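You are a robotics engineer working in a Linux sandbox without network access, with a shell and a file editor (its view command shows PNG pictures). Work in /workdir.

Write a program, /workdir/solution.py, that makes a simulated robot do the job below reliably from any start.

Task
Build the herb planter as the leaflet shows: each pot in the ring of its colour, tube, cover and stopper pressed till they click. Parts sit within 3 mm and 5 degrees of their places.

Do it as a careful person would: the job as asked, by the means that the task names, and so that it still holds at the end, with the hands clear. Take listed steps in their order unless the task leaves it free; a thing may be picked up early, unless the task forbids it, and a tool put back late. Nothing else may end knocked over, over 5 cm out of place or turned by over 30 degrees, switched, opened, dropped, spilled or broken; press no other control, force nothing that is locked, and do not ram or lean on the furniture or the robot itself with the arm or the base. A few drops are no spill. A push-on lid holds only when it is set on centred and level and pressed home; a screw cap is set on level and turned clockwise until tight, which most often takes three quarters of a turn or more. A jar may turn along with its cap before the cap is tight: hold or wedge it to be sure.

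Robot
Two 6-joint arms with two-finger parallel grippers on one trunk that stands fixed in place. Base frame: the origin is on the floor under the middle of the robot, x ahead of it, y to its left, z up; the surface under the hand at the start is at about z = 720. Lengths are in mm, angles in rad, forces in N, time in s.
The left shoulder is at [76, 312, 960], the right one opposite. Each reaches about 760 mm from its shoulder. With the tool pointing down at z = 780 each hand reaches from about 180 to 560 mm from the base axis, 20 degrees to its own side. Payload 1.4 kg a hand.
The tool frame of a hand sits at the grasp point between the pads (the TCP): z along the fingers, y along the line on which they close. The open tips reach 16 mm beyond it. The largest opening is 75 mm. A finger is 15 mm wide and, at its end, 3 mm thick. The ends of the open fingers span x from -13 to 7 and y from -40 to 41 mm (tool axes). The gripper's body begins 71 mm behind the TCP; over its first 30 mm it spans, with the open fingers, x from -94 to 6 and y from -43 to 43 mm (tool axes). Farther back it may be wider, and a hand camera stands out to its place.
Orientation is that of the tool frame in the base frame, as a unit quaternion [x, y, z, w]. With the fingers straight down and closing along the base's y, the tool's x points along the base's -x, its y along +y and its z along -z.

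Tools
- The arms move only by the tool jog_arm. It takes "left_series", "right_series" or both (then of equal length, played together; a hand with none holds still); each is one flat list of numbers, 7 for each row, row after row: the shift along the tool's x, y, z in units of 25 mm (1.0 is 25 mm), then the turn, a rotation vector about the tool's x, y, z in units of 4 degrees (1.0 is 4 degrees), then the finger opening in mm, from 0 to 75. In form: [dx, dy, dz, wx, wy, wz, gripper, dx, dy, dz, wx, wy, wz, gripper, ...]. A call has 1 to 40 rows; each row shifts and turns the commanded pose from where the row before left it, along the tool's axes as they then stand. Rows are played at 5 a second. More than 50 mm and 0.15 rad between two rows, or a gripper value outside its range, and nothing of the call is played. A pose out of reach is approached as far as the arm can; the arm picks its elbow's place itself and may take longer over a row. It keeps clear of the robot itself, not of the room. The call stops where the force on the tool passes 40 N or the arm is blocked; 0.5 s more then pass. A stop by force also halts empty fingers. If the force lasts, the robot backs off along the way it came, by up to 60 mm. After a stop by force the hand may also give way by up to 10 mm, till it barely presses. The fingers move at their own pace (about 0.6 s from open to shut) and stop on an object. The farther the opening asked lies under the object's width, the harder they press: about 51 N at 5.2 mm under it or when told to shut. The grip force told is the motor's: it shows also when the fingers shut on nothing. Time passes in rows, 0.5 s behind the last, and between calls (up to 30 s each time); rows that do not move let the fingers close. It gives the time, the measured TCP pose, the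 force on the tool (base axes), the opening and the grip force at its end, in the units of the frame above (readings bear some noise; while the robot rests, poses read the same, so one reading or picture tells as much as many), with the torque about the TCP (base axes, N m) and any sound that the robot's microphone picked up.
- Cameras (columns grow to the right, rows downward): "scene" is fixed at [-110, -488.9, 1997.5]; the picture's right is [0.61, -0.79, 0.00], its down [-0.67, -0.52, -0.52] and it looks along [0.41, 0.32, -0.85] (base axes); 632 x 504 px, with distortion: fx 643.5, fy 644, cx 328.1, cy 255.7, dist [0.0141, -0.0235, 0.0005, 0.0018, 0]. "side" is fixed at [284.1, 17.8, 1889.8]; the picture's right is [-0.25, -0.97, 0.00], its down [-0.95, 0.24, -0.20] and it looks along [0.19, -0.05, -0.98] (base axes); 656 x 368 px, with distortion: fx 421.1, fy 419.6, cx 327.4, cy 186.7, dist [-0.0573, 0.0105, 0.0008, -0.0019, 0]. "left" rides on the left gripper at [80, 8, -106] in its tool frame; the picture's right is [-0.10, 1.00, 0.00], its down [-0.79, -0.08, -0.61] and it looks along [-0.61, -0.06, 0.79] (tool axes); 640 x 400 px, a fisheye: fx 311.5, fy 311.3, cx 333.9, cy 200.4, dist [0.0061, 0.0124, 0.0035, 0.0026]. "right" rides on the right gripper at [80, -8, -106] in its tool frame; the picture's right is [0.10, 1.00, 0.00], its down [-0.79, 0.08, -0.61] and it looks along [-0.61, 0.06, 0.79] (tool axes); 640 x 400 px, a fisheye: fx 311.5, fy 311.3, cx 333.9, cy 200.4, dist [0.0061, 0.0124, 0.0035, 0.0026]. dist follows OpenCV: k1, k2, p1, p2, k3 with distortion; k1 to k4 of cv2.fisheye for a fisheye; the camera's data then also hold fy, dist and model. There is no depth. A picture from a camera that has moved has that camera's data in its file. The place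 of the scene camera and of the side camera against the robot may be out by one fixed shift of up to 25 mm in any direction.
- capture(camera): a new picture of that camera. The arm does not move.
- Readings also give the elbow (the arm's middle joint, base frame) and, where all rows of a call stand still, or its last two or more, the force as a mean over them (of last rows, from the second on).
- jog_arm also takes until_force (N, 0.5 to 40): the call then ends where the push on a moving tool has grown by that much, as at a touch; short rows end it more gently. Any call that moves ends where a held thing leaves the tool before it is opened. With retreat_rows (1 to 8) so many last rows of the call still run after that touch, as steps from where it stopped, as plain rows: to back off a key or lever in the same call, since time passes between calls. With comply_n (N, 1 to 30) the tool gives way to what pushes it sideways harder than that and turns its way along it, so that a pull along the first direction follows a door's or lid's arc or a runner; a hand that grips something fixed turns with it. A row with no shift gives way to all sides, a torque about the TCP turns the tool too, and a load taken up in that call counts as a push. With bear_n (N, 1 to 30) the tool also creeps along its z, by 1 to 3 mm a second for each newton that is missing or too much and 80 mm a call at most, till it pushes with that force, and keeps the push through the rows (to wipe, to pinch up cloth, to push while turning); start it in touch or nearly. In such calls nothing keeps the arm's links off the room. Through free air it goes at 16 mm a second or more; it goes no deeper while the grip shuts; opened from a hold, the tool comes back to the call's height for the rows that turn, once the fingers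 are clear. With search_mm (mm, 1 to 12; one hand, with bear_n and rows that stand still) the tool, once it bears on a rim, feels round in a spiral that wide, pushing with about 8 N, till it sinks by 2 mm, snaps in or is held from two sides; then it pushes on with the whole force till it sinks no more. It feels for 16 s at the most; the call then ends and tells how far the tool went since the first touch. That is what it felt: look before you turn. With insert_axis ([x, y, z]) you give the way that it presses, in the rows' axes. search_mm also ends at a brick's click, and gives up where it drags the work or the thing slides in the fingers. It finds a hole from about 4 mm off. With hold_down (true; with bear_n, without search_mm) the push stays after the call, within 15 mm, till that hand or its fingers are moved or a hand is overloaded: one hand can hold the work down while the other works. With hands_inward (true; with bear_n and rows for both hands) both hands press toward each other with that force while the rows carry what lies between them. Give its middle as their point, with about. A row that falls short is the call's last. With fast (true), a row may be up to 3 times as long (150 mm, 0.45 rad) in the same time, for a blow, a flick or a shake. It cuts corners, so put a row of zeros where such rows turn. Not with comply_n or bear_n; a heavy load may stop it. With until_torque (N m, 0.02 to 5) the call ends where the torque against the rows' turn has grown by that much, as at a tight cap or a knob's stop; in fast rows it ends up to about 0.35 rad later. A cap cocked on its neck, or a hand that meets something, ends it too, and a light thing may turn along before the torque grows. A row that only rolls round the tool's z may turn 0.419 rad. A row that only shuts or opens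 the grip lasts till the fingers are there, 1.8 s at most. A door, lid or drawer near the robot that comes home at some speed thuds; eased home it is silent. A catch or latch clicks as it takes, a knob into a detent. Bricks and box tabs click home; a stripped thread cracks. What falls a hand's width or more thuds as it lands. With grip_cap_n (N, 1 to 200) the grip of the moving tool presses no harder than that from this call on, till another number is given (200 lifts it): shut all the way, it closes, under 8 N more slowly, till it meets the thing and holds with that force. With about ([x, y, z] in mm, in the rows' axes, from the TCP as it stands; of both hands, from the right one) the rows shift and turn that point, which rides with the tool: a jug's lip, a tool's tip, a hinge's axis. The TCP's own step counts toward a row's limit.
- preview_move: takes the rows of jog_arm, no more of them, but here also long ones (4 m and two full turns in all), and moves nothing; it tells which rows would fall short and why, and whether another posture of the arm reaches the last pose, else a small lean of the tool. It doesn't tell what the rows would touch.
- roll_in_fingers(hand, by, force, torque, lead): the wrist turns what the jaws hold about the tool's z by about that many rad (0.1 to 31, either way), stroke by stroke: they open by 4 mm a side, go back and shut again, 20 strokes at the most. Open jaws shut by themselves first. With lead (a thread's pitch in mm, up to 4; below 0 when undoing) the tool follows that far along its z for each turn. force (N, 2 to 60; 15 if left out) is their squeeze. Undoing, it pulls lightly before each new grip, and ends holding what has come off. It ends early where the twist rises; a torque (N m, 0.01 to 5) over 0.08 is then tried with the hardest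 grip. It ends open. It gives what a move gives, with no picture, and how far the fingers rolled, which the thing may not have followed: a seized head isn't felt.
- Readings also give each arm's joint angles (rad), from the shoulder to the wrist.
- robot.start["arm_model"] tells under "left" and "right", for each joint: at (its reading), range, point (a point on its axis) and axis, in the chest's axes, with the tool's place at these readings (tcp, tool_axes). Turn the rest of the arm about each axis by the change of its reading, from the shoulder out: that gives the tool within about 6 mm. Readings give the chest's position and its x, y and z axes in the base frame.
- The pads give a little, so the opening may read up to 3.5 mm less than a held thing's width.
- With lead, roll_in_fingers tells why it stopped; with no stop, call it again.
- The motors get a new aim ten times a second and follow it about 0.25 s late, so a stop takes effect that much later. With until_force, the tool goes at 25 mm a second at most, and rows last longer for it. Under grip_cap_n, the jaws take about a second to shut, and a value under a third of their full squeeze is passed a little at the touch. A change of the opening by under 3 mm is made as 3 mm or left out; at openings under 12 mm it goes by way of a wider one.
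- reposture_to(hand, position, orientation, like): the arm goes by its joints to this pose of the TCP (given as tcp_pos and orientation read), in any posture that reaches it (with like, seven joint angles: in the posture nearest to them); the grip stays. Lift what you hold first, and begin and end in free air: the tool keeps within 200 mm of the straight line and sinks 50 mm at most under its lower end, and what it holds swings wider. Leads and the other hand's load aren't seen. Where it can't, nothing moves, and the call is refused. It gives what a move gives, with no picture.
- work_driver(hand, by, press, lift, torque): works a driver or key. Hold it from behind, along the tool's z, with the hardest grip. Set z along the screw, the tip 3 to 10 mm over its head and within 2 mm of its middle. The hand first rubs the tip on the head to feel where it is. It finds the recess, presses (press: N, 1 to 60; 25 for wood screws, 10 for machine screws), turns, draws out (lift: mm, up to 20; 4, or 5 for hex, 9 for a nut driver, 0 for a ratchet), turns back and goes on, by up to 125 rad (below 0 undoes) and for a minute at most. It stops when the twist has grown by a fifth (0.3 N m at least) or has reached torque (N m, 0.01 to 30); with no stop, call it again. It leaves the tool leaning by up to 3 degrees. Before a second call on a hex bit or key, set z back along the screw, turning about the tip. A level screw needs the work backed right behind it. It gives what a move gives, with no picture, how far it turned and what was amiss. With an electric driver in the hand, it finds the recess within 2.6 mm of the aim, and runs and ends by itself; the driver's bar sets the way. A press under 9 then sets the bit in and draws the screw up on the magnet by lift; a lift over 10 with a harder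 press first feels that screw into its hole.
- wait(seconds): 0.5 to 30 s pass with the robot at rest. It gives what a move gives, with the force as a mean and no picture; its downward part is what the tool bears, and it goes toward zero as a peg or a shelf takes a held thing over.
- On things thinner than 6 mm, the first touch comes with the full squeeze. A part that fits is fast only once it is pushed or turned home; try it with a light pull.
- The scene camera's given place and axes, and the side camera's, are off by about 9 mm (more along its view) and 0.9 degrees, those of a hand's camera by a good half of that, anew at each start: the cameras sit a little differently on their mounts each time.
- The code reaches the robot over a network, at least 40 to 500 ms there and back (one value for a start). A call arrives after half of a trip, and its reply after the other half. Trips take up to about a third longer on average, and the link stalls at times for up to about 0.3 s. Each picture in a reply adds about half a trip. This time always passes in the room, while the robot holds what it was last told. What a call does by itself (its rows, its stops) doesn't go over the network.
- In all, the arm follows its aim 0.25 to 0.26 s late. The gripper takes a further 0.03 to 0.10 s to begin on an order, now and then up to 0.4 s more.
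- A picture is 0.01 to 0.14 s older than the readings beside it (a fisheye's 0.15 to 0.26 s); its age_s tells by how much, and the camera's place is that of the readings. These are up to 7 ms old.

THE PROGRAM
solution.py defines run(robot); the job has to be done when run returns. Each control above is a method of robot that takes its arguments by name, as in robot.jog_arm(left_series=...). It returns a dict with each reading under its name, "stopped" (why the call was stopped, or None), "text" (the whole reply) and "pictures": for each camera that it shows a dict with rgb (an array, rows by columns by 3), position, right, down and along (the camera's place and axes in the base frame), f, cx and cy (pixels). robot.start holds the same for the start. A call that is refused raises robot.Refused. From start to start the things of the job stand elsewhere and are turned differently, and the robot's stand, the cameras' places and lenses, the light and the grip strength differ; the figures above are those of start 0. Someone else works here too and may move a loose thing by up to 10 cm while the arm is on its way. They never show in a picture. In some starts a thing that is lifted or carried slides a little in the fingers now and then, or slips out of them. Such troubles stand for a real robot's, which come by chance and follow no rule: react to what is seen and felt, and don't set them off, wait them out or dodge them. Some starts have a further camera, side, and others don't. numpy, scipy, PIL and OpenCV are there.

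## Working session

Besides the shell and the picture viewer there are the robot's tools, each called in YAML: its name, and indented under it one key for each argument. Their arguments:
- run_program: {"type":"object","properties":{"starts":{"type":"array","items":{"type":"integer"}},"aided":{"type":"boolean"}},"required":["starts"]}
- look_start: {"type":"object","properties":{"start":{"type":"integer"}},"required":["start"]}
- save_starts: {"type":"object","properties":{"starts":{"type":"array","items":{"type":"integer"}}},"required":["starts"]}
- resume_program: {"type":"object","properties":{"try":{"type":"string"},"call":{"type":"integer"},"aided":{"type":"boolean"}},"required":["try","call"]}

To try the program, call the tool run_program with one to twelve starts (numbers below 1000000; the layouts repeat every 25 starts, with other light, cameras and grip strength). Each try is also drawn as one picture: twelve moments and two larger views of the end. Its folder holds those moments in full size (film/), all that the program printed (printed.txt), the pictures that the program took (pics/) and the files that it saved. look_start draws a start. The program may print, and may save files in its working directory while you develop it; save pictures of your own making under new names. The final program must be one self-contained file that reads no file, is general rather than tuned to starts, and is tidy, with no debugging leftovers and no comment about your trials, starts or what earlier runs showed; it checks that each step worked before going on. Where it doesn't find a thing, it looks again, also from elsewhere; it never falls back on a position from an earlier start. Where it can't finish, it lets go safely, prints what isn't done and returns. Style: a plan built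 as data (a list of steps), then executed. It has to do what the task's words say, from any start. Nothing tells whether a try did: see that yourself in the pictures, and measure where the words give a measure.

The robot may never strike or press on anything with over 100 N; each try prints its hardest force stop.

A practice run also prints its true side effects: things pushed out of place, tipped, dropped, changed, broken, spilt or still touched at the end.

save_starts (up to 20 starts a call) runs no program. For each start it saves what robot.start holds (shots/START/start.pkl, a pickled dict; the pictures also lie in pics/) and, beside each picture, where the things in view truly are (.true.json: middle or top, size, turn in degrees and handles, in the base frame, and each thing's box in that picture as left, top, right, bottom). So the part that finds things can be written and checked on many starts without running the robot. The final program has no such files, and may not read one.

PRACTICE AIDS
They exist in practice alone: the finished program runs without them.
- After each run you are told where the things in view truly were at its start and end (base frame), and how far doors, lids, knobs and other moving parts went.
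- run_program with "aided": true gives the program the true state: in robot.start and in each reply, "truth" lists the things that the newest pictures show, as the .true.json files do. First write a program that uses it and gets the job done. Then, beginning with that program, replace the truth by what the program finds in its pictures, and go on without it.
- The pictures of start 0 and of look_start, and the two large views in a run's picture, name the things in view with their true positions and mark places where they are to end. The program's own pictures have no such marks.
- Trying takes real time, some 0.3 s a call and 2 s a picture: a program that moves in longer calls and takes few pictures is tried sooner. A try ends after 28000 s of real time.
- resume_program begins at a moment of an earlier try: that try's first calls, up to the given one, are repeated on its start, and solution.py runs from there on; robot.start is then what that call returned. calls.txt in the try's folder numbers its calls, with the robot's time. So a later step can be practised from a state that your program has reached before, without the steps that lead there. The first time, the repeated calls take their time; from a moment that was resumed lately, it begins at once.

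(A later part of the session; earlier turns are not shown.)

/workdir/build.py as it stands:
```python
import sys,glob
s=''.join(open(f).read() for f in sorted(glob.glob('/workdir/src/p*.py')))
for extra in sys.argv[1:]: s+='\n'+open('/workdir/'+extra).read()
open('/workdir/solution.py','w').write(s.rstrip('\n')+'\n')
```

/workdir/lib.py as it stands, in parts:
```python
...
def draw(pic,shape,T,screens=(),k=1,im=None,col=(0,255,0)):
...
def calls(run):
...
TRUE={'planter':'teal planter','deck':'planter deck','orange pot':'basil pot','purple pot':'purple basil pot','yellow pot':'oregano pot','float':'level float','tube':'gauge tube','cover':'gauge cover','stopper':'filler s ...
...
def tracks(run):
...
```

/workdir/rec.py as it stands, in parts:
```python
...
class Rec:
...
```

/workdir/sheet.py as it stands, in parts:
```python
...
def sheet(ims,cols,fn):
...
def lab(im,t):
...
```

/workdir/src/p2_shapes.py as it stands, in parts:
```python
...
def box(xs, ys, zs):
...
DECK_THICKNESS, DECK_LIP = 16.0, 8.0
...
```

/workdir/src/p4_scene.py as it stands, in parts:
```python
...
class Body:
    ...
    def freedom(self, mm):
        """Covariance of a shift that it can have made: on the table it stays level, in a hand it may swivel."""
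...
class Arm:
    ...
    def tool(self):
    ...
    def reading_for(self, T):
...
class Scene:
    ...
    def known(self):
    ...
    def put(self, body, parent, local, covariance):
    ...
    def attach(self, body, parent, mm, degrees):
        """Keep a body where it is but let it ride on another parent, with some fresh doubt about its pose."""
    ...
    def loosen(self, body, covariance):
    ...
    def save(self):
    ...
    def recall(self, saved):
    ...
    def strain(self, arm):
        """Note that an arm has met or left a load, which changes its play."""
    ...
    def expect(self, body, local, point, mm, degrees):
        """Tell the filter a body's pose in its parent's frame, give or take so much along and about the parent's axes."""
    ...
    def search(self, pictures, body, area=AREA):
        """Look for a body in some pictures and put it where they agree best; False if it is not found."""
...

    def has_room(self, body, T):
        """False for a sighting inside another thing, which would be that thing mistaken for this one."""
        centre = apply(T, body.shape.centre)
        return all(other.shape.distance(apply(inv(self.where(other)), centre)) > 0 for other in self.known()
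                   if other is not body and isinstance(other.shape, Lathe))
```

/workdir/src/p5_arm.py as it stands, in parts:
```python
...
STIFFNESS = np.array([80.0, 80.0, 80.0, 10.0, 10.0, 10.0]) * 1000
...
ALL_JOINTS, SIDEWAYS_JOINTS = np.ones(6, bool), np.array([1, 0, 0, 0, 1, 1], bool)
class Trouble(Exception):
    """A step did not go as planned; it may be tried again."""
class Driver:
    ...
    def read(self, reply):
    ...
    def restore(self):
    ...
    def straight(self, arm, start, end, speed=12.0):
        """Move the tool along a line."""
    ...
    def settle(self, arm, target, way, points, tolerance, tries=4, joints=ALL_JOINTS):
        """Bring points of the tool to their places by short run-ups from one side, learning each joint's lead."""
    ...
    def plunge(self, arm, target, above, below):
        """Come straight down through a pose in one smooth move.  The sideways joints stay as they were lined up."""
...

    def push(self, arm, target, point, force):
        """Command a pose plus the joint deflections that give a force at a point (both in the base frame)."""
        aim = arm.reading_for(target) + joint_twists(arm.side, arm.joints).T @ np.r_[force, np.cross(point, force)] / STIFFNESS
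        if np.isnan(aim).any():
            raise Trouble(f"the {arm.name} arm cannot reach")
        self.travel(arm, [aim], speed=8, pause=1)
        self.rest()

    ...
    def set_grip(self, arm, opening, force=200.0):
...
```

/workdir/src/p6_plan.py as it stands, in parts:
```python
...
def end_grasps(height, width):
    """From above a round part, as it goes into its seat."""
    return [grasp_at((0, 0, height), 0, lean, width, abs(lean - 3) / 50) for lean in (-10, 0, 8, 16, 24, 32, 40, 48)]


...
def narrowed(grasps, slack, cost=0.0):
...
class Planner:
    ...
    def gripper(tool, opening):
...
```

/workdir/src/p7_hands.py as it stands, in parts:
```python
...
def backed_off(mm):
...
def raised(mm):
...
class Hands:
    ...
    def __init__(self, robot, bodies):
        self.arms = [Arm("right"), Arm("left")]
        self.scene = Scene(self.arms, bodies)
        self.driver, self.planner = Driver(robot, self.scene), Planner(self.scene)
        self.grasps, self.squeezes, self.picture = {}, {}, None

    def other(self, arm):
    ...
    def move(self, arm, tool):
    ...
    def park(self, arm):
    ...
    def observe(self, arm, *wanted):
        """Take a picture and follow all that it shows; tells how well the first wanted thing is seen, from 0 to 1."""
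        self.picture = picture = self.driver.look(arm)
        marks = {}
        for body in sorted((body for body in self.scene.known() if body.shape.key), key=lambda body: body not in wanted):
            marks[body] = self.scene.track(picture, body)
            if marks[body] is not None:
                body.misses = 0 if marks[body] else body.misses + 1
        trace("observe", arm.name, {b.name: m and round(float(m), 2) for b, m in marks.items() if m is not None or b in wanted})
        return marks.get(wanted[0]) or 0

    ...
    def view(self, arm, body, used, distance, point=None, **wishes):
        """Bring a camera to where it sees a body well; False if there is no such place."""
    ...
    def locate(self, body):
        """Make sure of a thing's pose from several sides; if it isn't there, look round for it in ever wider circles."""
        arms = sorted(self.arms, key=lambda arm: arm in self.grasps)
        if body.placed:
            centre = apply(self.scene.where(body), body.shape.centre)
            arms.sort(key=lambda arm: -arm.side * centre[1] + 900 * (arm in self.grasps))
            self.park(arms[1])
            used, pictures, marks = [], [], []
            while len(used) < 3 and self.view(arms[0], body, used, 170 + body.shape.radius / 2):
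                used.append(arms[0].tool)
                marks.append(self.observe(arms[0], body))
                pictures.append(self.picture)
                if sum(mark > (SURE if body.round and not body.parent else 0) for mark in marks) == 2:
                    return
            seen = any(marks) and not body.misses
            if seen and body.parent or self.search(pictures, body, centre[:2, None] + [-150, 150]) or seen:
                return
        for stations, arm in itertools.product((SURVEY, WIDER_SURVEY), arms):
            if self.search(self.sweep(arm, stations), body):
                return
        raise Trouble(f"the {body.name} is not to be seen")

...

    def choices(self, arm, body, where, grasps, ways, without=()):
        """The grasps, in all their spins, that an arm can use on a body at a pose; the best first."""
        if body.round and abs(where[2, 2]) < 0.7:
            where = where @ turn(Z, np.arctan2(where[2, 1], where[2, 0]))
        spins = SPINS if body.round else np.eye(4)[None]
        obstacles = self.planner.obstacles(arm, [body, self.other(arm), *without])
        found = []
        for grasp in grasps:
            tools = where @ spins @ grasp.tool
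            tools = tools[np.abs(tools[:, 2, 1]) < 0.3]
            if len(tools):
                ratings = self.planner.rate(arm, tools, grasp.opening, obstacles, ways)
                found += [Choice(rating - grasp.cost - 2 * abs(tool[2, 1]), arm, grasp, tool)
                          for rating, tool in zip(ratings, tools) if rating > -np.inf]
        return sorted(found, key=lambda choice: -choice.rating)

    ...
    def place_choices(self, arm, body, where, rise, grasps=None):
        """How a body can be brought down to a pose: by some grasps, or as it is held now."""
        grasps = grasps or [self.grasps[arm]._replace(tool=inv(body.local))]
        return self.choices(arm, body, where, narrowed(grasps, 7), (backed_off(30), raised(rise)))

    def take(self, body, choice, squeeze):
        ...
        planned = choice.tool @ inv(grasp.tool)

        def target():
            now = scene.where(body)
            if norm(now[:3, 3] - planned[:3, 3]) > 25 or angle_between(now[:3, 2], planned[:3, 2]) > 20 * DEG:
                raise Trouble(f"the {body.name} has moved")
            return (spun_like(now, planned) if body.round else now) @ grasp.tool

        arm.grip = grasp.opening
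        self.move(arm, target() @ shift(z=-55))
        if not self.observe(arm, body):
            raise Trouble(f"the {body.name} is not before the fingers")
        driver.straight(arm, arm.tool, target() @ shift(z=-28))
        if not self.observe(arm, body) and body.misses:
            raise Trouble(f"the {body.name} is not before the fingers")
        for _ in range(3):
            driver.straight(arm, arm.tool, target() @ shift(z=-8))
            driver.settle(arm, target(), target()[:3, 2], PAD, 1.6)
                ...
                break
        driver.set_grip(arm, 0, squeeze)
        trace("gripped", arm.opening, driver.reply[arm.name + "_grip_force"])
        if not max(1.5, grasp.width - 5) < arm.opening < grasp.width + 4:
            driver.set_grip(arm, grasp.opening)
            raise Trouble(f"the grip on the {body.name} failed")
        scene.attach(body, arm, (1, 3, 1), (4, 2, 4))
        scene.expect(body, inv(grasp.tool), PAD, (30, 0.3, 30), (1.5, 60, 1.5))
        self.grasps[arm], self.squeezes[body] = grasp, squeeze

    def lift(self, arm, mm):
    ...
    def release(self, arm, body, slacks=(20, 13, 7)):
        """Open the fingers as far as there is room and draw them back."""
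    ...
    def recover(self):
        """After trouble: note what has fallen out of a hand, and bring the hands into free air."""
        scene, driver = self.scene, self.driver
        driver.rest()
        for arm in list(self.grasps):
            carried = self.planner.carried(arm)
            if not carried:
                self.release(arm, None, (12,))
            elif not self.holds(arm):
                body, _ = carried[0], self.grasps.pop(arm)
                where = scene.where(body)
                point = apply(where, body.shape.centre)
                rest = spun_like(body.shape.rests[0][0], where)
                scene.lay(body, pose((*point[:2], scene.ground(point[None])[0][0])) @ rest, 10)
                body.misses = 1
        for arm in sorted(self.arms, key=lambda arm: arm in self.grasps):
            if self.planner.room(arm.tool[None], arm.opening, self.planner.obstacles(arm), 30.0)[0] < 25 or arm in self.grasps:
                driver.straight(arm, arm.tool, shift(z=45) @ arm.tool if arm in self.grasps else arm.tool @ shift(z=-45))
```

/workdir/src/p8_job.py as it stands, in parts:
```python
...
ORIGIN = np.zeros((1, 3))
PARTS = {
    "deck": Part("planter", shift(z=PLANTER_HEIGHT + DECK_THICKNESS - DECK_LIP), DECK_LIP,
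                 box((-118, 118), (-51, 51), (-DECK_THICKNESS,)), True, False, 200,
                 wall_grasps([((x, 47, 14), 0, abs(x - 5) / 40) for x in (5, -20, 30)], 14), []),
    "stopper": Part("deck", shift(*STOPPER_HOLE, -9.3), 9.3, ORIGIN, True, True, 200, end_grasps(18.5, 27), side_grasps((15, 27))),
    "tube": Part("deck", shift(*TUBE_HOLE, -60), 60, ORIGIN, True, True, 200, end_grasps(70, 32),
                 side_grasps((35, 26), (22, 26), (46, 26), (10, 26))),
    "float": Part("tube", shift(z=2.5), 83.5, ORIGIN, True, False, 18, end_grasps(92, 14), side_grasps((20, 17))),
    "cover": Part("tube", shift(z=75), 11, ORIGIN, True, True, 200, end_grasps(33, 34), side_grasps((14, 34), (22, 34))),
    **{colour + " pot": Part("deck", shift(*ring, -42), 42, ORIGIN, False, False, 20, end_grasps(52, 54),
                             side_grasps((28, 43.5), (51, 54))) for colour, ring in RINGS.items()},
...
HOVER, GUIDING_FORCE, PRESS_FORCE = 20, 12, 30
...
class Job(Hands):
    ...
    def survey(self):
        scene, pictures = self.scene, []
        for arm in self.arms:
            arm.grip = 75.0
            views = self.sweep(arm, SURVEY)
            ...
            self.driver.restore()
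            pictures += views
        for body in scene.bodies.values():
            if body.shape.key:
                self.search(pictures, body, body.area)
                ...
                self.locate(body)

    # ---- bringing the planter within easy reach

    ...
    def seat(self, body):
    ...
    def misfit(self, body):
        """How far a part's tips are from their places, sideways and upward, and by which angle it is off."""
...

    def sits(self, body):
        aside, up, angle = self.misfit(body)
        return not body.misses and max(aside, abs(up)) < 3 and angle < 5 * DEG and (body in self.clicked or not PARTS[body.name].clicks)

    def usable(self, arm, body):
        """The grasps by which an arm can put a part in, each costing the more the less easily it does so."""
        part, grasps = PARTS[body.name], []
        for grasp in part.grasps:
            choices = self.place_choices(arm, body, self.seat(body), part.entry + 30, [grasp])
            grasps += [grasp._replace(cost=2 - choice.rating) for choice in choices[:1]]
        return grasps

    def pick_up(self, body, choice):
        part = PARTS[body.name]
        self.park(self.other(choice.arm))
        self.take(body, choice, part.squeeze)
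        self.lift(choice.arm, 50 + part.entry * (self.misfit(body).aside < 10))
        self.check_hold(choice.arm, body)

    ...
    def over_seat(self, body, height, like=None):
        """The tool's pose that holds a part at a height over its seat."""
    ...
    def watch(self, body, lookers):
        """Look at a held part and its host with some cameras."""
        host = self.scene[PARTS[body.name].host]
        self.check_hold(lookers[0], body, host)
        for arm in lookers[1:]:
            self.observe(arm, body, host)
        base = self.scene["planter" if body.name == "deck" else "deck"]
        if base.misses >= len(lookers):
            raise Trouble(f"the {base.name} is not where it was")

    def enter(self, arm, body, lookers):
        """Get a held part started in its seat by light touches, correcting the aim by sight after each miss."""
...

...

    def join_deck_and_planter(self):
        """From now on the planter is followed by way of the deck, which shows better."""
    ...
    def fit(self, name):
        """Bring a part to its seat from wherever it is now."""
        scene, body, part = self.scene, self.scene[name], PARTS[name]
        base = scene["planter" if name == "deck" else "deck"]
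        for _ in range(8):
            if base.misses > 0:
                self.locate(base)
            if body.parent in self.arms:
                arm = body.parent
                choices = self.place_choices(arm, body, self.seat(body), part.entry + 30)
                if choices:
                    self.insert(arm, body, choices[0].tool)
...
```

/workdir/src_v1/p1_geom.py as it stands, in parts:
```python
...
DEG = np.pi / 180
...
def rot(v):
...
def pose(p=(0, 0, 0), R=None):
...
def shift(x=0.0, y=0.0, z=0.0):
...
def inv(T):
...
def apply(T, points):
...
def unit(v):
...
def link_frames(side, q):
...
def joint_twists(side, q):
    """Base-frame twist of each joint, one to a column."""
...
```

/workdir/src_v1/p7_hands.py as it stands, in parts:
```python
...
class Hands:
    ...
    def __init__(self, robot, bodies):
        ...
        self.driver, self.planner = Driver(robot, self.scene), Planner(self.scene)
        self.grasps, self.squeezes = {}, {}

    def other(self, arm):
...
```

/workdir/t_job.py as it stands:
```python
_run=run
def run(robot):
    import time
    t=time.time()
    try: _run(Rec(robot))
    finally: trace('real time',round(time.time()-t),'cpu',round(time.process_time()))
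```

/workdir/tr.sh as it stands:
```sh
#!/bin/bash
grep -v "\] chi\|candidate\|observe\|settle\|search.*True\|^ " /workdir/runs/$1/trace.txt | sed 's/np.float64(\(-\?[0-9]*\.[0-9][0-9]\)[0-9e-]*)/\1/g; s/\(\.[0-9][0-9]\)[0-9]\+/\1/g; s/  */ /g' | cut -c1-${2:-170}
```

View /workdir/v/a.jpg

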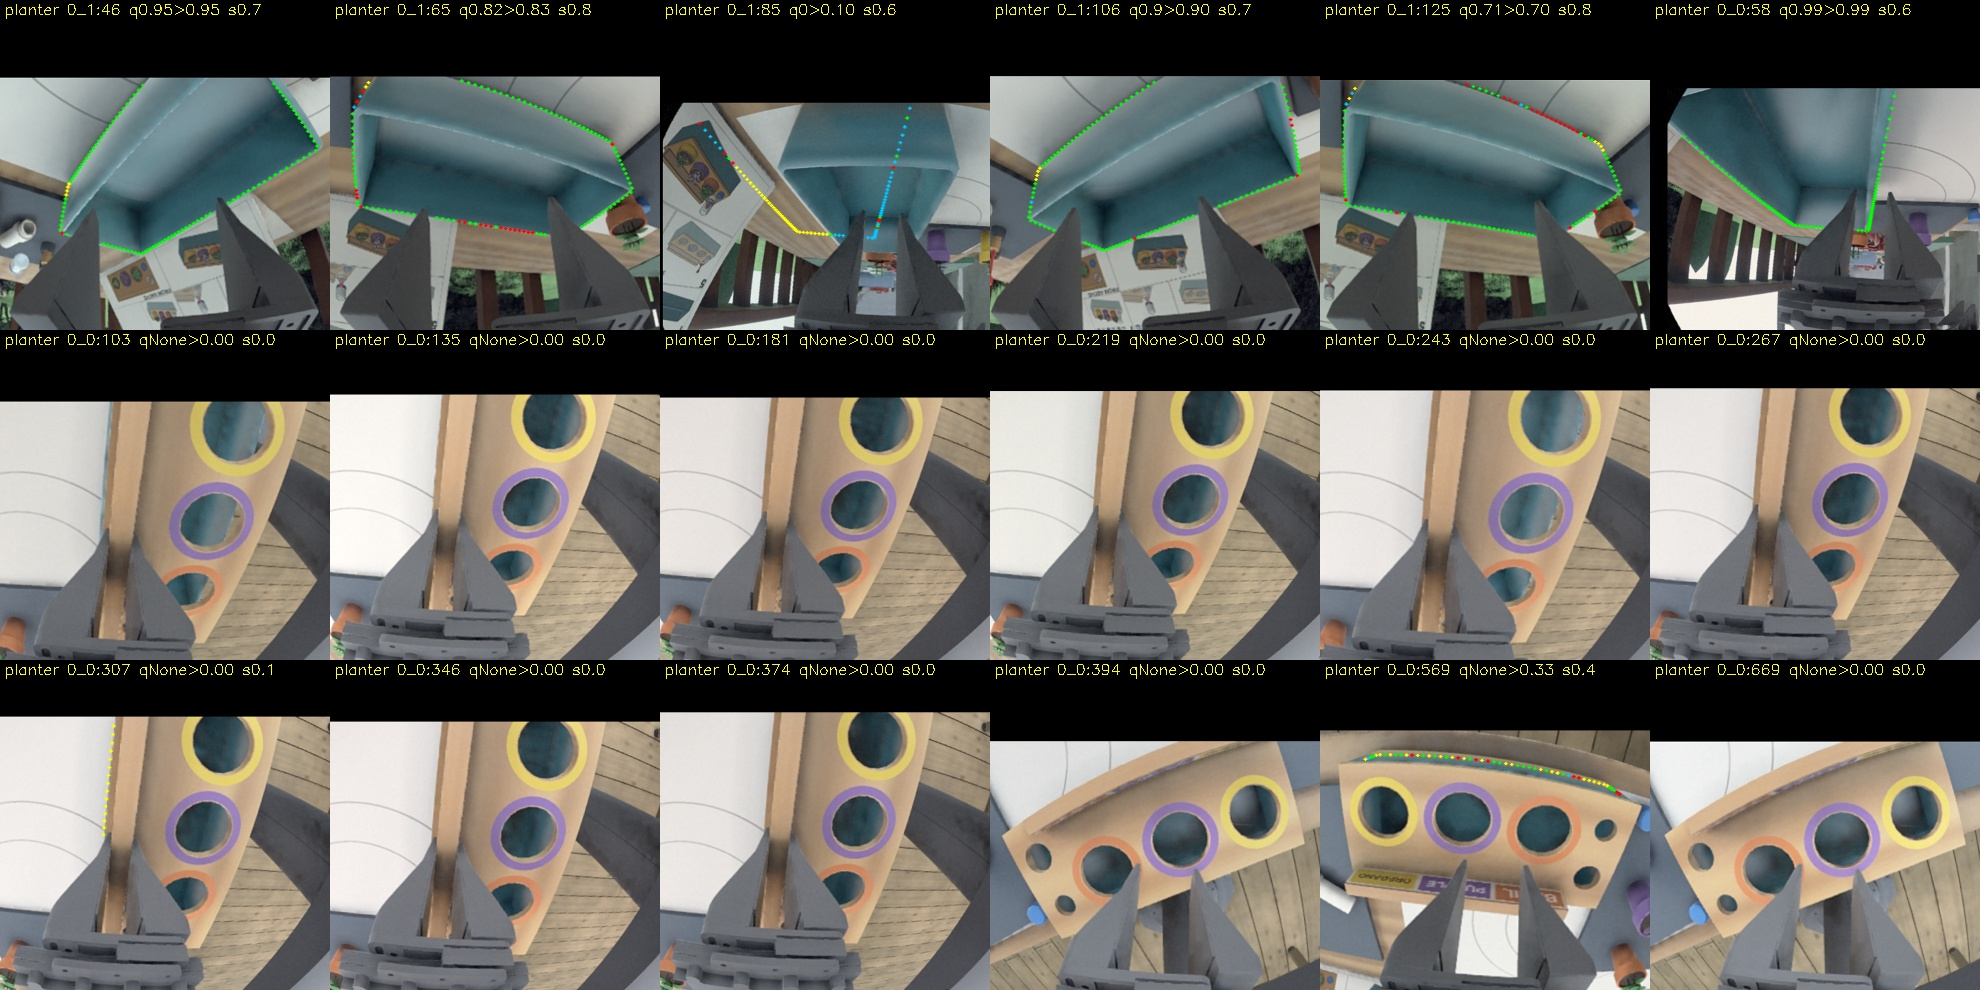

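```bash
cd /workdir; export OMP_NUM_THREADS=1; python - <<'EOF'
from lib import *
from tv import *
ims=[]
for run in ('020_start0','020_start5','020_start7'):
    A=tracks(run)
    T=[t for t in A if t['name']=='planter' and t['arm']=='left' and t['n']>104][1]
    print(run,[(t['name'],t['q']) for t in A if t['n']==T['n'] and t['q'] is not None])
    ims.append(lab(draw(T.pic,T['shape'],T['ex'],T['scr'],k=1.5),run))
sheet(ims,2,'v/a.jpg')
EOF
```

```text
020_start0 [('deck', np.float32(0.930403)), ('parts board', np.float32(0.8482168))]
020_start5 [('planter', np.float32(0.91063213)), ('deck', np.float32(0.9259259)), ('parts board', np.float32(0.6201104)), ('orange pot', np.float32(0.7194554))]
020_start7 [('planter', np.float32(0.91948855)), ('deck', np.float32(0.92320687)), ('parts board', np.float32(0.9592646)), ('yellow pot', np.float32(0.9347826))]
```

View /workdir/v/a.jpg

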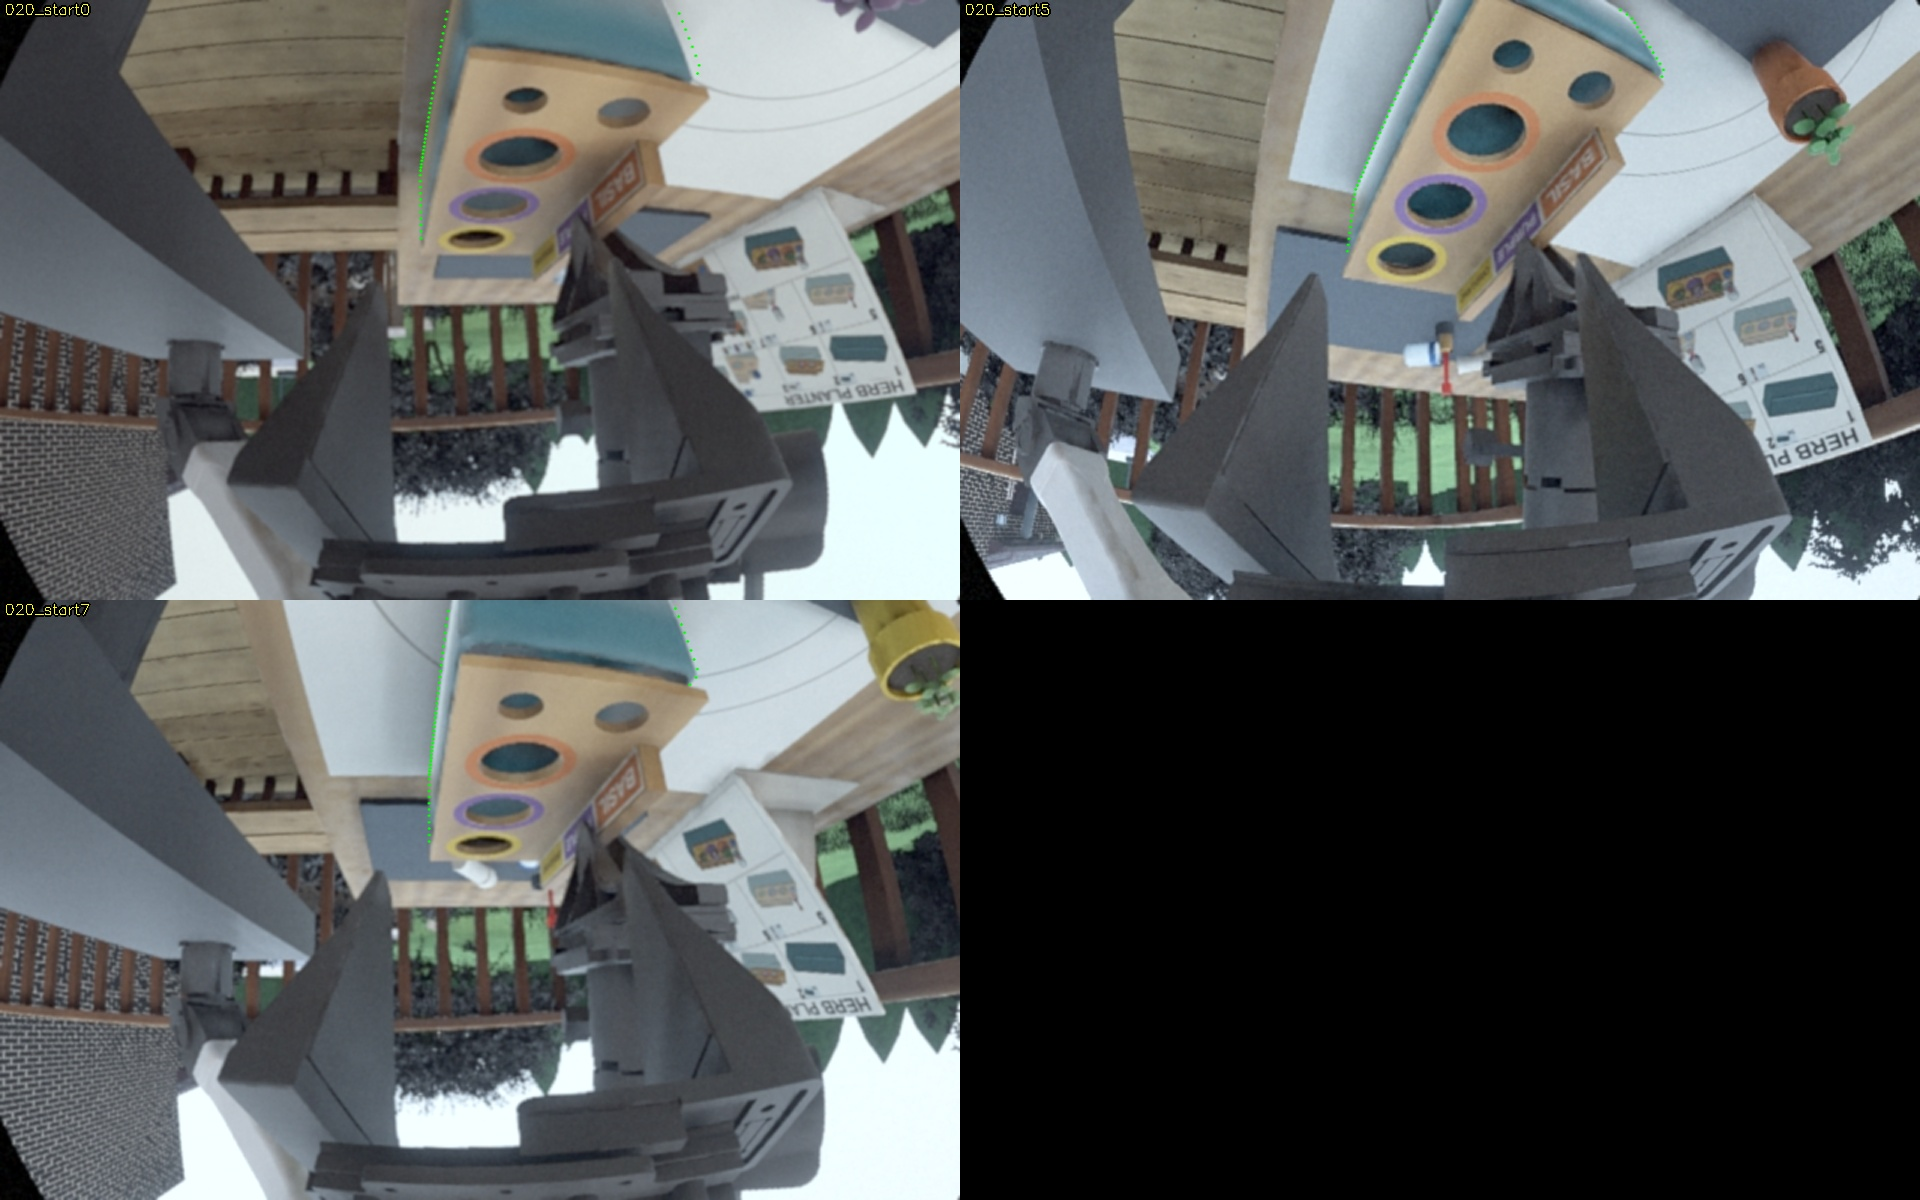

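```bash
cd /workdir; export OMP_NUM_THREADS=1; cat > th.py <<'EOF'
# th.py RUN name... : when things truly moved
from lib import *
import sys
C=calls(sys.argv[1]); last={}
for n,(k,a,r) in enumerate(C):
    for t in r.get('truth') or []:
        for name in sys.argv[2:]:
            if t['name']==TRUE[name]:
                v=np.array([*t['centre'],t['tilt']])
                if name not in last or np.abs(v-last[name]).max()>1.5: print(n,name,*v.astype(int),'yaw',int(t['yaw']),end=' | '); last[name]=v
EOF
python th.py 020_start7 deck | tail -c 500; echo; python th.py 020_start7 float | cut -c1-1500; echo; ./tr.sh 020_start7 120 | grep -v "option" | awk -F'[][]' '$2>430 && $2<800' | head -50
```

```text
90 | 222 deck 376 -52 859 2 yaw -90 | 224 deck 372 -55 841 2 yaw -90 | 225 deck 376 -51 839 1 yaw -90 | 229 deck 378 -50 834 0 yaw -90 | 233 deck 379 -55 831 0 yaw -91 | 235 deck 378 -54 811 0 yaw -91 | 239 deck 377 -56 822 1 yaw -91 | 240 deck 377 -53 830 1 yaw -91 | 242 deck 377 -51 810 0 yaw -90 | 244 deck 378 -50 807 1 yaw -90 | 245 deck 378 -51 805 0 yaw -90 | 251 deck 378 -51 803 0 yaw -90 | 631 deck 377 -53 810 2 yaw -90 | 632 deck 376 -53 808 4 yaw -90 | 633 deck 378 -54 808 4 yaw -91 | 
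0 float 486 -364 779 0 yaw -91 | 455 float 484 -364 826 1 yaw -91 | 459 float 382 -261 822 0 yaw -92 | 460 float 386 -261 822 1 yaw -92 | 463 float 384 -261 788 0 yaw -92 | 464 float 386 -261 779 1 yaw -92 | 488 float 384 -261 779 0 yaw -91 | 489 float 391 -267 780 10 yaw -91 | 490 float 412 -317 739 90 yaw 33 | 525 float 412 -317 788 90 yaw 34 | 528 float 477 103 855 51 yaw 150 | 529 float 480 105 857 51 yaw 150 | 553 float 397 51 899 3 yaw 48 | 554 float 400 48 898 2 yaw 47 | 558 float 398 51 882 2 yaw 47 | 559 float 400 50 884 1 yaw 47 | 562 float 401 49 889 1 yaw 47 | 569 float 400 49 887 0 yaw 47 | 570 float 404 47 870 11 yaw 47 | 574 float 406 46 892 11 yaw 47 | 575 float 393 54 887 2 yaw 47 | 581 float 395 53 886 1 yaw 47 | 583 float 399 52 872 7 yaw 46 | 587 float 401 50 889 8 yaw 46 | 588 float 396 51 890 1 yaw 46 | 591 float 396 52 888 1 yaw 46 | 594 float 398 51 872 4 yaw 45 | 598 float 400 50 887 5 yaw 45 | 599 float 395 52 888 0 yaw 45 | 601 float 400 51 872 3 yaw 45 | 605 float 402 49 890 3 yaw 45 | 606 float 396 53 888 0 yaw 45 | 609 float 395 53 886 0 yaw 45 | 614 float 399 51 872 3 yaw 45 | 618 float 402 49 890 4 yaw 45 | 619 float 394 51 885 0 yaw 45 | 621 float 400 49 867 1 yaw 45 | 625 float 400 51 849 1 yaw 45 | 627 float 400 51 832 1 yaw 45 | 629 float 400 51 815 1 yaw 45 | 631 float 399 47 800 2 yaw 46 | 633 float 405 45 796 2 yaw 46 | 642 float 403 45 839 1 yaw 45 | 644 float 379 264 819 1 yaw 117 | 645 float 387 264 823 2 yaw 119 | 648 float 382 265 7

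[436] fetch float right 0.29 18 [ -0.93 0.23 -0.29 0.24 0.97 -0. 0.28 -0.07 -0.96 491.36 -362.16 831.2 ]
[453] take miss float [ 0.34 1.21 -0.45]
[454] gripped 12.6 18.9
[458] in hand float 0.9 [-2.43 0.56 0.94 0.01 0.03 0. ]
[462] in hand float 0.90 [-2.69 0.42 1.88 0. 0.02 -0. ]
[476] fetch float right 0.31 18 [ -0.25 -0.93 -0.27 -0.97 0.26 0. 0.07 0.26 -0.96 392.77 -264.23 831.34]
[487] take miss float [-0.73 -0.85 -1.45]
[488] gripped 12.6 15.0
[491] in hand float 0 [ 0.14 -0.3 2. -0. -0. -0. ]
[491] TROUBLE stand the float in the tube the float has left the fingers
[492] heard/stopped None stopped in row 1 (right hand): the held thing left the tool; the commanded pose is now the meas
[493] TROUBLE stand the float in the tube the right arm was stopped on its way
[506] fetch float right 0.04 18 [ -0.56 0.83 0.07 0.83 0.56 -0. -0.04 0.06 -1. 405.1 -293.46 751.16]
[523] take miss float [ 0.42 -0.07 1.12]
[524] gripped 16.2 16.4
[527] in hand float 1.0 [ 1.29 -0.16 -0.19 -0. -0.05 0. ]
[527] meeting 3.38 [ -0. -0.82 -0.57 -1. 0. 0. 0. 0.57 -0.82 490. 70. 850. ] [ -0.48 -0.73 0.49 -0.87 0.3 -0.4 0.14 -0.6
[531] in hand float 0.85 [ 0.82 -0.31 -1.12 -0.01 -0.04 0. ]
[544] take miss float [0.76 0.14 0.33]
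[545] gripped 12.4 17.4
[552] in hand float 0.89 [-1.31 -0.02 -0.13 -0. -0.01 -0. ]
[556] in hand float 0.86 [-2.13 0.07 0.98 0. 0.01 0. ]
[560] in hand float 0.84 [-2.66 0.12 1.57 0. 0.01 0. ]
[572] in hand float 0.68 [-15.11 0.47 -2.58 0.01 0.15 0. ]
[573] peck float 0 drift 17.2 [16.42 6.44 -1.58] [-3.92 -1.13 0.17] [ 4.08 0.17 10.5 ] [1.8, -2.4, 6.5]
[585] in hand float 0.77 [-27.08 1.49 2.9 0.02 0.28 -0. ]
[586] peck float 1 drift 10.6 [5.9 4.9 0.89] [-8.87 -0.01 0.02] [8.87 0.02 7.75] [-0.2, -0.4, 4.6]
[596] in hand float 0.83 [-41.36 1.21 9.85 0.02 0.47 0. ]
[597] peck float 2 drift 8.3 [ 3.8 3.41 -0. ] [-6.42 -1.57 1.03] [6.61 1.03 5.16] [-0.3, 0.0, 4.6]
[603] in hand float 0.86 [-48.63 1.24 14.07 0.01 0.56 -0. ]
[604] peck float 3 drift 10.4 [5.83 4.33 1.64] [-3.7 0.15 1.11] [3.7 1.11 3.12] [-0.6, 0.0, 4.7]
[616] in hand float 0.86 [-56.37 1.06 19.46 0.01 0.66 -0. ]
[617] peck float 4 drift 11.3 [6.51 4.13 1.59] [-4.6 -0.57 1.07] [4.63 1.07 3.82] [-0.3, 1.6, 4.6]
[623] in hand float 0.84 [-63.13 0.78 25.89 0.01 0.77 0. ]
[624] peck float 5 drift 7.7 [ 3.88 2.6 -3.93] [-0.87 -0.47 -4.85] [ 0.99 -4.85 1.7 ] [0.4, -0.2, 2.2]
[626] home float 0 [ 0.97 60.77 0.44] [-0.1, -0.6, 0.9]
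[628] home float 0 [ 0.27 44.43 0.25] [0.5, 0.0, 1.7]
[630] home float 0 [ 1.07 27.36 0.28] [0.4, -0.6, 1.7]
[632] home float 0 [ 1.83 12.25 0.39] [0.0, -0.3, 1.3]
[634] home float 0 [9.96 7.85 2.53] [-2.8, 1.4, 5.4]
[636] home float 0 [11.2 7.65 2.19] [-7.5, 4.9, 6.2]
[638] home float 6 [9.49 5.92 2.12] [-1.1, 0.7, 11.1]
[639] heard/stopped None stopped in row 8 (left hand): the arm was blocked; the commanded pose is now the measured one
[640] TROUBLE stand the float in the tube the left arm was stopped on its way
[647] in hand float 0.91 [-64.05 0.6 26.89 0.01 0.79 -0. ]
[661] fetch float left 0.74 18 [ -0.96 -0. -0.27 0. 1. -0. 0.27 -0. -0.96 391.09 266.67 831.43]
[678] take miss float [ 0.45 2.08 -0.09]
[679] gripped 12.6 17.6
[682] in hand float 0.87 [-0.68 1.97 1.05 0.02 0.01 -0. ]
[686] in hand float 0.85 [-0.73 2. 1.29 0.02 0.01 -0. ]
```

```bash
cd /workdir && cat > ed.py <<'EOF'
def sub(f,a,b):
    f='/workdir/src/'+[n for n in __import__('os').listdir('/workdir/src') if n.startswith(f)][0]
    s=open(f).read(); assert s.count(a)==1,(f,s.count(a),a); open(f,'w').write(s.replace(a,b))
def between(f,a,b,new):
    f='/workdir/src/'+[n for n in __import__('os').listdir('/workdir/src') if n.startswith(f)][0]
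    s=open(f).read(); i=s.index(a); j=s.index(b,i+1) if b else len(s); open(f,'w').write(s[:i]+new+s[j:])
EOF
python - <<'EOF'
from ed import *
sub('p4','''    def has_room(self''','''    def sketch(self, pictures, body):
        """Find a big, coarsely known thing without letting it change any other estimate."""
        before = self.save()
        if self.search(pictures, body, body.area):
            where = body.local
            self.recall(before)
            self.put(body, None, where, 0)

    def has_room(self''')
sub('p7',"for body in self.scene.known() if body.shape.key)","for body in self.scene.known() if not body.fixed)")
sub('p7',"self.grasps, self.squeezes, self.picture = {}, {}, None","self.grasps, self.squeezes = {}, {}\n        self.picture = self.taker = None")
sub('p7',"-arm.side * centre[1] + 900 * (arm in self.grasps))","-arm.side * centre[1] + 2000 * (arm in self.grasps) - 900 * (arm is self.taker))")
sub('p7',"        arm.grip = grasp.opening\n        self.move(","        arm.grip, self.taker = grasp.opening, arm\n        self.move(")
sub('p7',"self.grasps[arm], self.squeezes[body] = grasp, squeeze","self.grasps[arm], self.squeezes[body], self.taker = grasp, squeeze, None")
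sub('p7',"def choices(self, arm, body, where, grasps, ways, without=()):","def choices(self, arm, body, where, grasps, ways, without=(), needed=1.0):")
sub('p7',"grasp.opening, obstacles, ways)","grasp.opening, obstacles, ways, needed)")
sub('p7','''        grasps = grasps or [self.grasps[arm]._replace(tool=inv(body.local))]
        return self.choices(arm, body, where, narrowed(grasps, 7), (backed_off(30), raised(rise)))''','''        if grasps is None:
            held = self.grasps[arm]._replace(tool=inv(body.local))
            return self.choices(arm, body, where, narrowed([held], 6), (backed_off(20), raised(rise - 5)), needed=-0.5)
        return self.choices(arm, body, where, narrowed(grasps, 7), (backed_off(35), raised(rise + 5)), needed=2.0)''')
sub('p7',"                body.misses = 1\n","                body.misses = 1\n                driver.set_grip(arm, 30)\n")
between('p8',"        for body in scene.bodies.values():\n            if body.shape.key:","    # ---- bringing",'''        self.sketch_boards(pictures)
        loose = [body for body in scene.bodies.values() if not body.fixed]
        for body in loose:
            self.search(pictures, body, body.area)
        self.sketch_boards(pictures)
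        for body in loose:
            if not body.placed:
                self.locate(body)

    def sketch_boards(self, pictures):
        for name, side in (("pot board", 1), ("parts board", -1)):
            self.scene.sketch([picture for picture in pictures if picture.arm.side == side], self.scene[name])
        self.scene.put(self.scene["cups"], self.scene["parts board"], np.eye(4), 0)
        self.driver.restore()

''')
sub('p8','end_grasps(18.5, 27)','end_grasps(19.5, 27)')
sub('p8','True, False, 18, end_grasps(92, 14)','True, False, 200, end_grasps(92.5, 14)')
sub('p8','ORIGIN, False, False, 20, end_grasps(52, 54)','ORIGIN, False, False, 35, end_grasps(52.5, 54)')
between('p8',"    def sits(self","    def pick_up(",'''    def sits(self, body):
        """Whether a part is down in its seat, which then leaves it next to no play sideways."""
        aside, up, angle = self.misfit(body)
        home = body in self.clicked if PARTS[body.name].clicks else up < 3.5
        return home and not body.misses and max(aside, abs(up)) < 6 and angle < 5 * DEG

    def seatings(self, arm, body, grasps=None):
        """How an arm can put a part in.  One that need not click may be let go of just above its seat."""
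        part = PARTS[body.name]
        spare = 0 if part.clicks else 3
        return self.place_choices(arm, body, self.seat(body) @ shift(z=spare), part.entry + 30 - spare, grasps)

    def usable(self, arm, body):
        """The grasps by which an arm can put a part in, each costing the more the less easily it does so."""
        return [grasp._replace(cost=2 - choice.rating) for grasp in PARTS[body.name].grasps
                for choice in self.seatings(arm, body, [grasp])[:1]]

''')
between('p8',"    def enter(self","    def join_deck",'''    def touch_in(self, arm, body, lookers):
        """Get a round part started in its seat by light touches, correcting the aim by sight after each miss."""
        part, driver = PARTS[body.name], self.driver
        outward = unit((arm.tool[:3, 3] - link_frames(arm.side, arm.joints)[0][:3, 3]) * [1, 1, 0])
        bias, clicks = 0.0, driver.clicks
        for attempt in range(12):
            spiral = 0.3 * max(0, attempt - 3) * rot(Z * 2.4 * attempt) @ X
            aim = pose(bias * outward + spiral) @ self.over_seat(body, part.entry)
            tip = body.local[:3, 3]
            driver.settle(arm, shift(z=HOVER) @ aim, -Z, tip, 0.8 if part.tight else 1.5, joints=SIDEWAYS_JOINTS)
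            driver.plunge(arm, aim, HOVER + 4, 5)
            before = (inv(self.seat(body)) @ self.scene.where(body))[:3, 3] - Z * part.entry
            self.watch(body, lookers)
            trace("peck", body.name, attempt, "bias %.1f" % bias, before, (inv(self.seat(body)) @ self.scene.where(body))[:3, 3] - Z * part.entry,
                  "%.1f" % (self.misfit(body).angle / DEG), driver.reply[arm.name + "_force"])
            drift = (self.scene.where(body)[:3, 3] - apply(aim, tip)) @ outward
            if self.misfit(body).aside < (2.3 if part.tight else 6):
                driver.push(arm, self.over_seat(body, part.entry - 11))
                self.watch(body, lookers)
                trace("  further", np.array(self.misfit(body)) / [1, 1, DEG] - [0, part.entry, 0], driver.reply[arm.name + "_force"])
                if self.misfit(body).up < part.entry - 4.5 or driver.clicks > clicks:
                    return
            bias = np.clip(bias - 0.5 * (drift + bias), -4, 4)
            self.lift(arm, HOVER)
            if not self.seatings(arm, body):
                raise Trouble(f"the {body.name} has turned in the fingers")
        raise Trouble(f"the {body.name} does not go in")

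    def slide_in(self, arm, body, lookers):
        """Dip one corner of the deck into the planter, slide it against the walls and let the other corners down."""
        tips, driver = PARTS[body.name].tips, self.driver
        for corner in tips[[3, 1, 3, 2, 1, 0]]:
            toward = np.sign(corner) * [1, 1, 0]
            dip = pose(corner) @ pose(R=rot(np.cross(Z, 0.5 * DECK_LIP * toward / np.abs(corner)))) @ pose(-corner)
            inside, against, level = (self.seat(body) @ pose(mm * toward + Z * z) @ tilt @ inv(body.local)
                                      for mm, z, tilt in ((-4.5, 0, dip), (8, 0, dip), (8, -5, np.eye(4))))
            driver.settle(arm, shift(z=HOVER) @ inside, -Z, apply(body.local, tips), 1.5, joints=SIDEWAYS_JOINTS)
            driver.plunge(arm, inside, HOVER + 4, 0)
            trace("dipped", (apply(inv(self.seat(body)) @ self.scene.where(body), tips) - tips).ravel())
            driver.straight(arm, inside, against, speed=5)
            trace("against", (apply(inv(self.seat(body)) @ self.scene.where(body), tips) - tips).ravel())
            driver.straight(arm, against, level, speed=5)
            self.scene.loosen(self.scene["planter"], self.scene["planter"].freedom(2))
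            self.watch(body, lookers)
            trace("level", (apply(inv(self.seat(body)) @ self.scene.where(body), tips) - tips).ravel(), driver.reply[arm.name + "_force"])
            if self.misfit(body).up < 4:
                return
            self.lift(arm, HOVER)
            self.watch(body, lookers)
        raise Trouble(f"the {body.name} does not go in")

    def drive_home(self, arm, body):
        """Lower a part that has entered its seat, pushing harder where it stops short, till it rests or clicks."""
        part, driver = PARTS[body.name], self.driver
        clicks, force, height = driver.clicks, 0, self.misfit(body).up
        while force <= (PRESS_FORCE if part.clicks and height < 8 else GUIDING_FORCE):
            driver.push(arm, self.over_seat(body, max(height - 16, -4)), -force * Z, body.local[:3, 3])
            last, height = height, self.misfit(body).up
            trace("home", body.name, force, np.array(self.misfit(body)) / [1, 1, DEG], driver.reply[arm.name + "_force"])
            if driver.clicks > clicks if part.clicks else height < 1.5:
                break
            force += 6 * (height > last - 2.5)
        if force:
            driver.push(arm, self.over_seat(body, height + 0.15 * force - 2))

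    def bring_watcher(self, arm, body):
        """Bring an arm's camera to where it sees the way of a part into its seat; False if there is no such place."""
        part = PARTS[body.name]
        room = [piece for height in (0, part.entry) for piece in self.planner.gripper(self.over_seat(body, height), 75)]
        if body.round:
            point = apply(self.seat(body), Z * part.entry)
        else:
            point = max(apply(self.seat(body), box((-126, 126), (0,), (-20,))), key=lambda end: arm.side * end[1])
        return self.view(arm, body, [body.parent.tool], 210, point, slant=25, keep_clear=room)

    def insert(self, arm, body, planned):
        scene, part, helper = self.scene, PARTS[body.name], self.other(arm)
        self.park(helper)
        self.move(arm, self.over_seat(body, part.entry + 30, planned @ body.local))
        self.watch(body, [arm])
        lookers = [arm] + [helper] * (part.tight and self.bring_watcher(helper, body))
        self.driver.straight(arm, arm.tool, self.over_seat(body, part.entry + HOVER))
        self.watch(body, lookers)
        if not self.seatings(arm, body):
            raise Trouble(f"the {body.name} has slid in the fingers")
        clicks = self.driver.clicks
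        (self.touch_in if body.round else self.slide_in)(arm, body, lookers)
        if self.driver.clicks == clicks:
            self.drive_home(arm, body)
        self.watch(body, lookers)
        trace("before release", body.name, np.array(self.misfit(body)) / [1, 1, DEG])
        scene.attach(body, scene[part.host], 1.5, 60 / body.shape.radius)
        if part.clicks and self.driver.clicks > clicks:
            self.clicked.add(body)
            scene.expect(body, part.seat, ORIGIN[0], 0.2, 0.3)
        self.release(arm, body)
        for looker in lookers:
            self.observe(looker, body, scene[part.host])
        trace("released", body.name, np.array(self.misfit(body)) / [1, 1, DEG])

''')
sub('p8','''        host = self.scene[PARTS[body.name].host]
''','''        host = self.scene[PARTS[body.name].host]
        self.scene.strain(lookers[0])
''')
sub('p8',"if base.misses >= len(lookers):","if base.misses > 1:")
sub('p8',"            if base.misses > 0:\n","            if base.misses and body.parent is not base:\n")
sub('p8',"choices = self.place_choices(arm, body, self.seat(body), part.entry + 30)\n                if choices","choices = self.seatings(arm, body)\n                if choices")
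sub('p8',"scene, body, part = self.scene, self.scene[name], PARTS[name]\n        base = scene[","body, base = self.scene[name], self.scene[")
sub('p5','''    def push(self, arm, target, point, force):
        """Command a pose plus the joint deflections that give a force at a point (both in the base frame)."""
        aim = arm.reading_for(target) + joint_twists(arm.side, arm.joints).T @ np.r_[force, np.cross(point, force)] / STIFFNESS
''','''    def push(self, arm, target, force=(0, 0, 0), point=(0, 0, 0)):
        """Command a pose plus the joint deflections that give a force (base axes) at a point of the tool."""
        wrench = np.r_[force, np.cross(apply(arm.tool, point), force)]
        aim = arm.reading_for(target) + joint_twists(arm.side, arm.joints).T @ wrench / STIFFNESS
''')
sub('p6',"for lean in (-10, 0, 8, 16, 24, 32, 40, 48)]","for lean in (-10, 0, 8, 16, 24, 32, 40, 48, 56)]")
EOF
cat >> rec.py <<'EOF'
_TRUE={'planter':'teal planter','deck':'planter deck','orange pot':'basil pot','purple pot':'purple basil pot','yellow pot':'oregano pot','float':'level float','tube':'gauge tube','cover':'gauge cover','stopper':'filler stopper'}
_tr=trace
def trace(*w):
    if w[0]=='released' and Rec.me.truth:
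        w+=tuple(' T:%s %s y%d t%d'%(n,t['centre'],t['yaw'],t['tilt']) for n in (w[1],PARTS[w[1]].host) for t in [Rec.me.truth.get(_TRUE[n])] if t)
    _tr(*w)
EOF
python build.py rec.py t_job.py && python -c "import solution"
```

```text
(no output)
```

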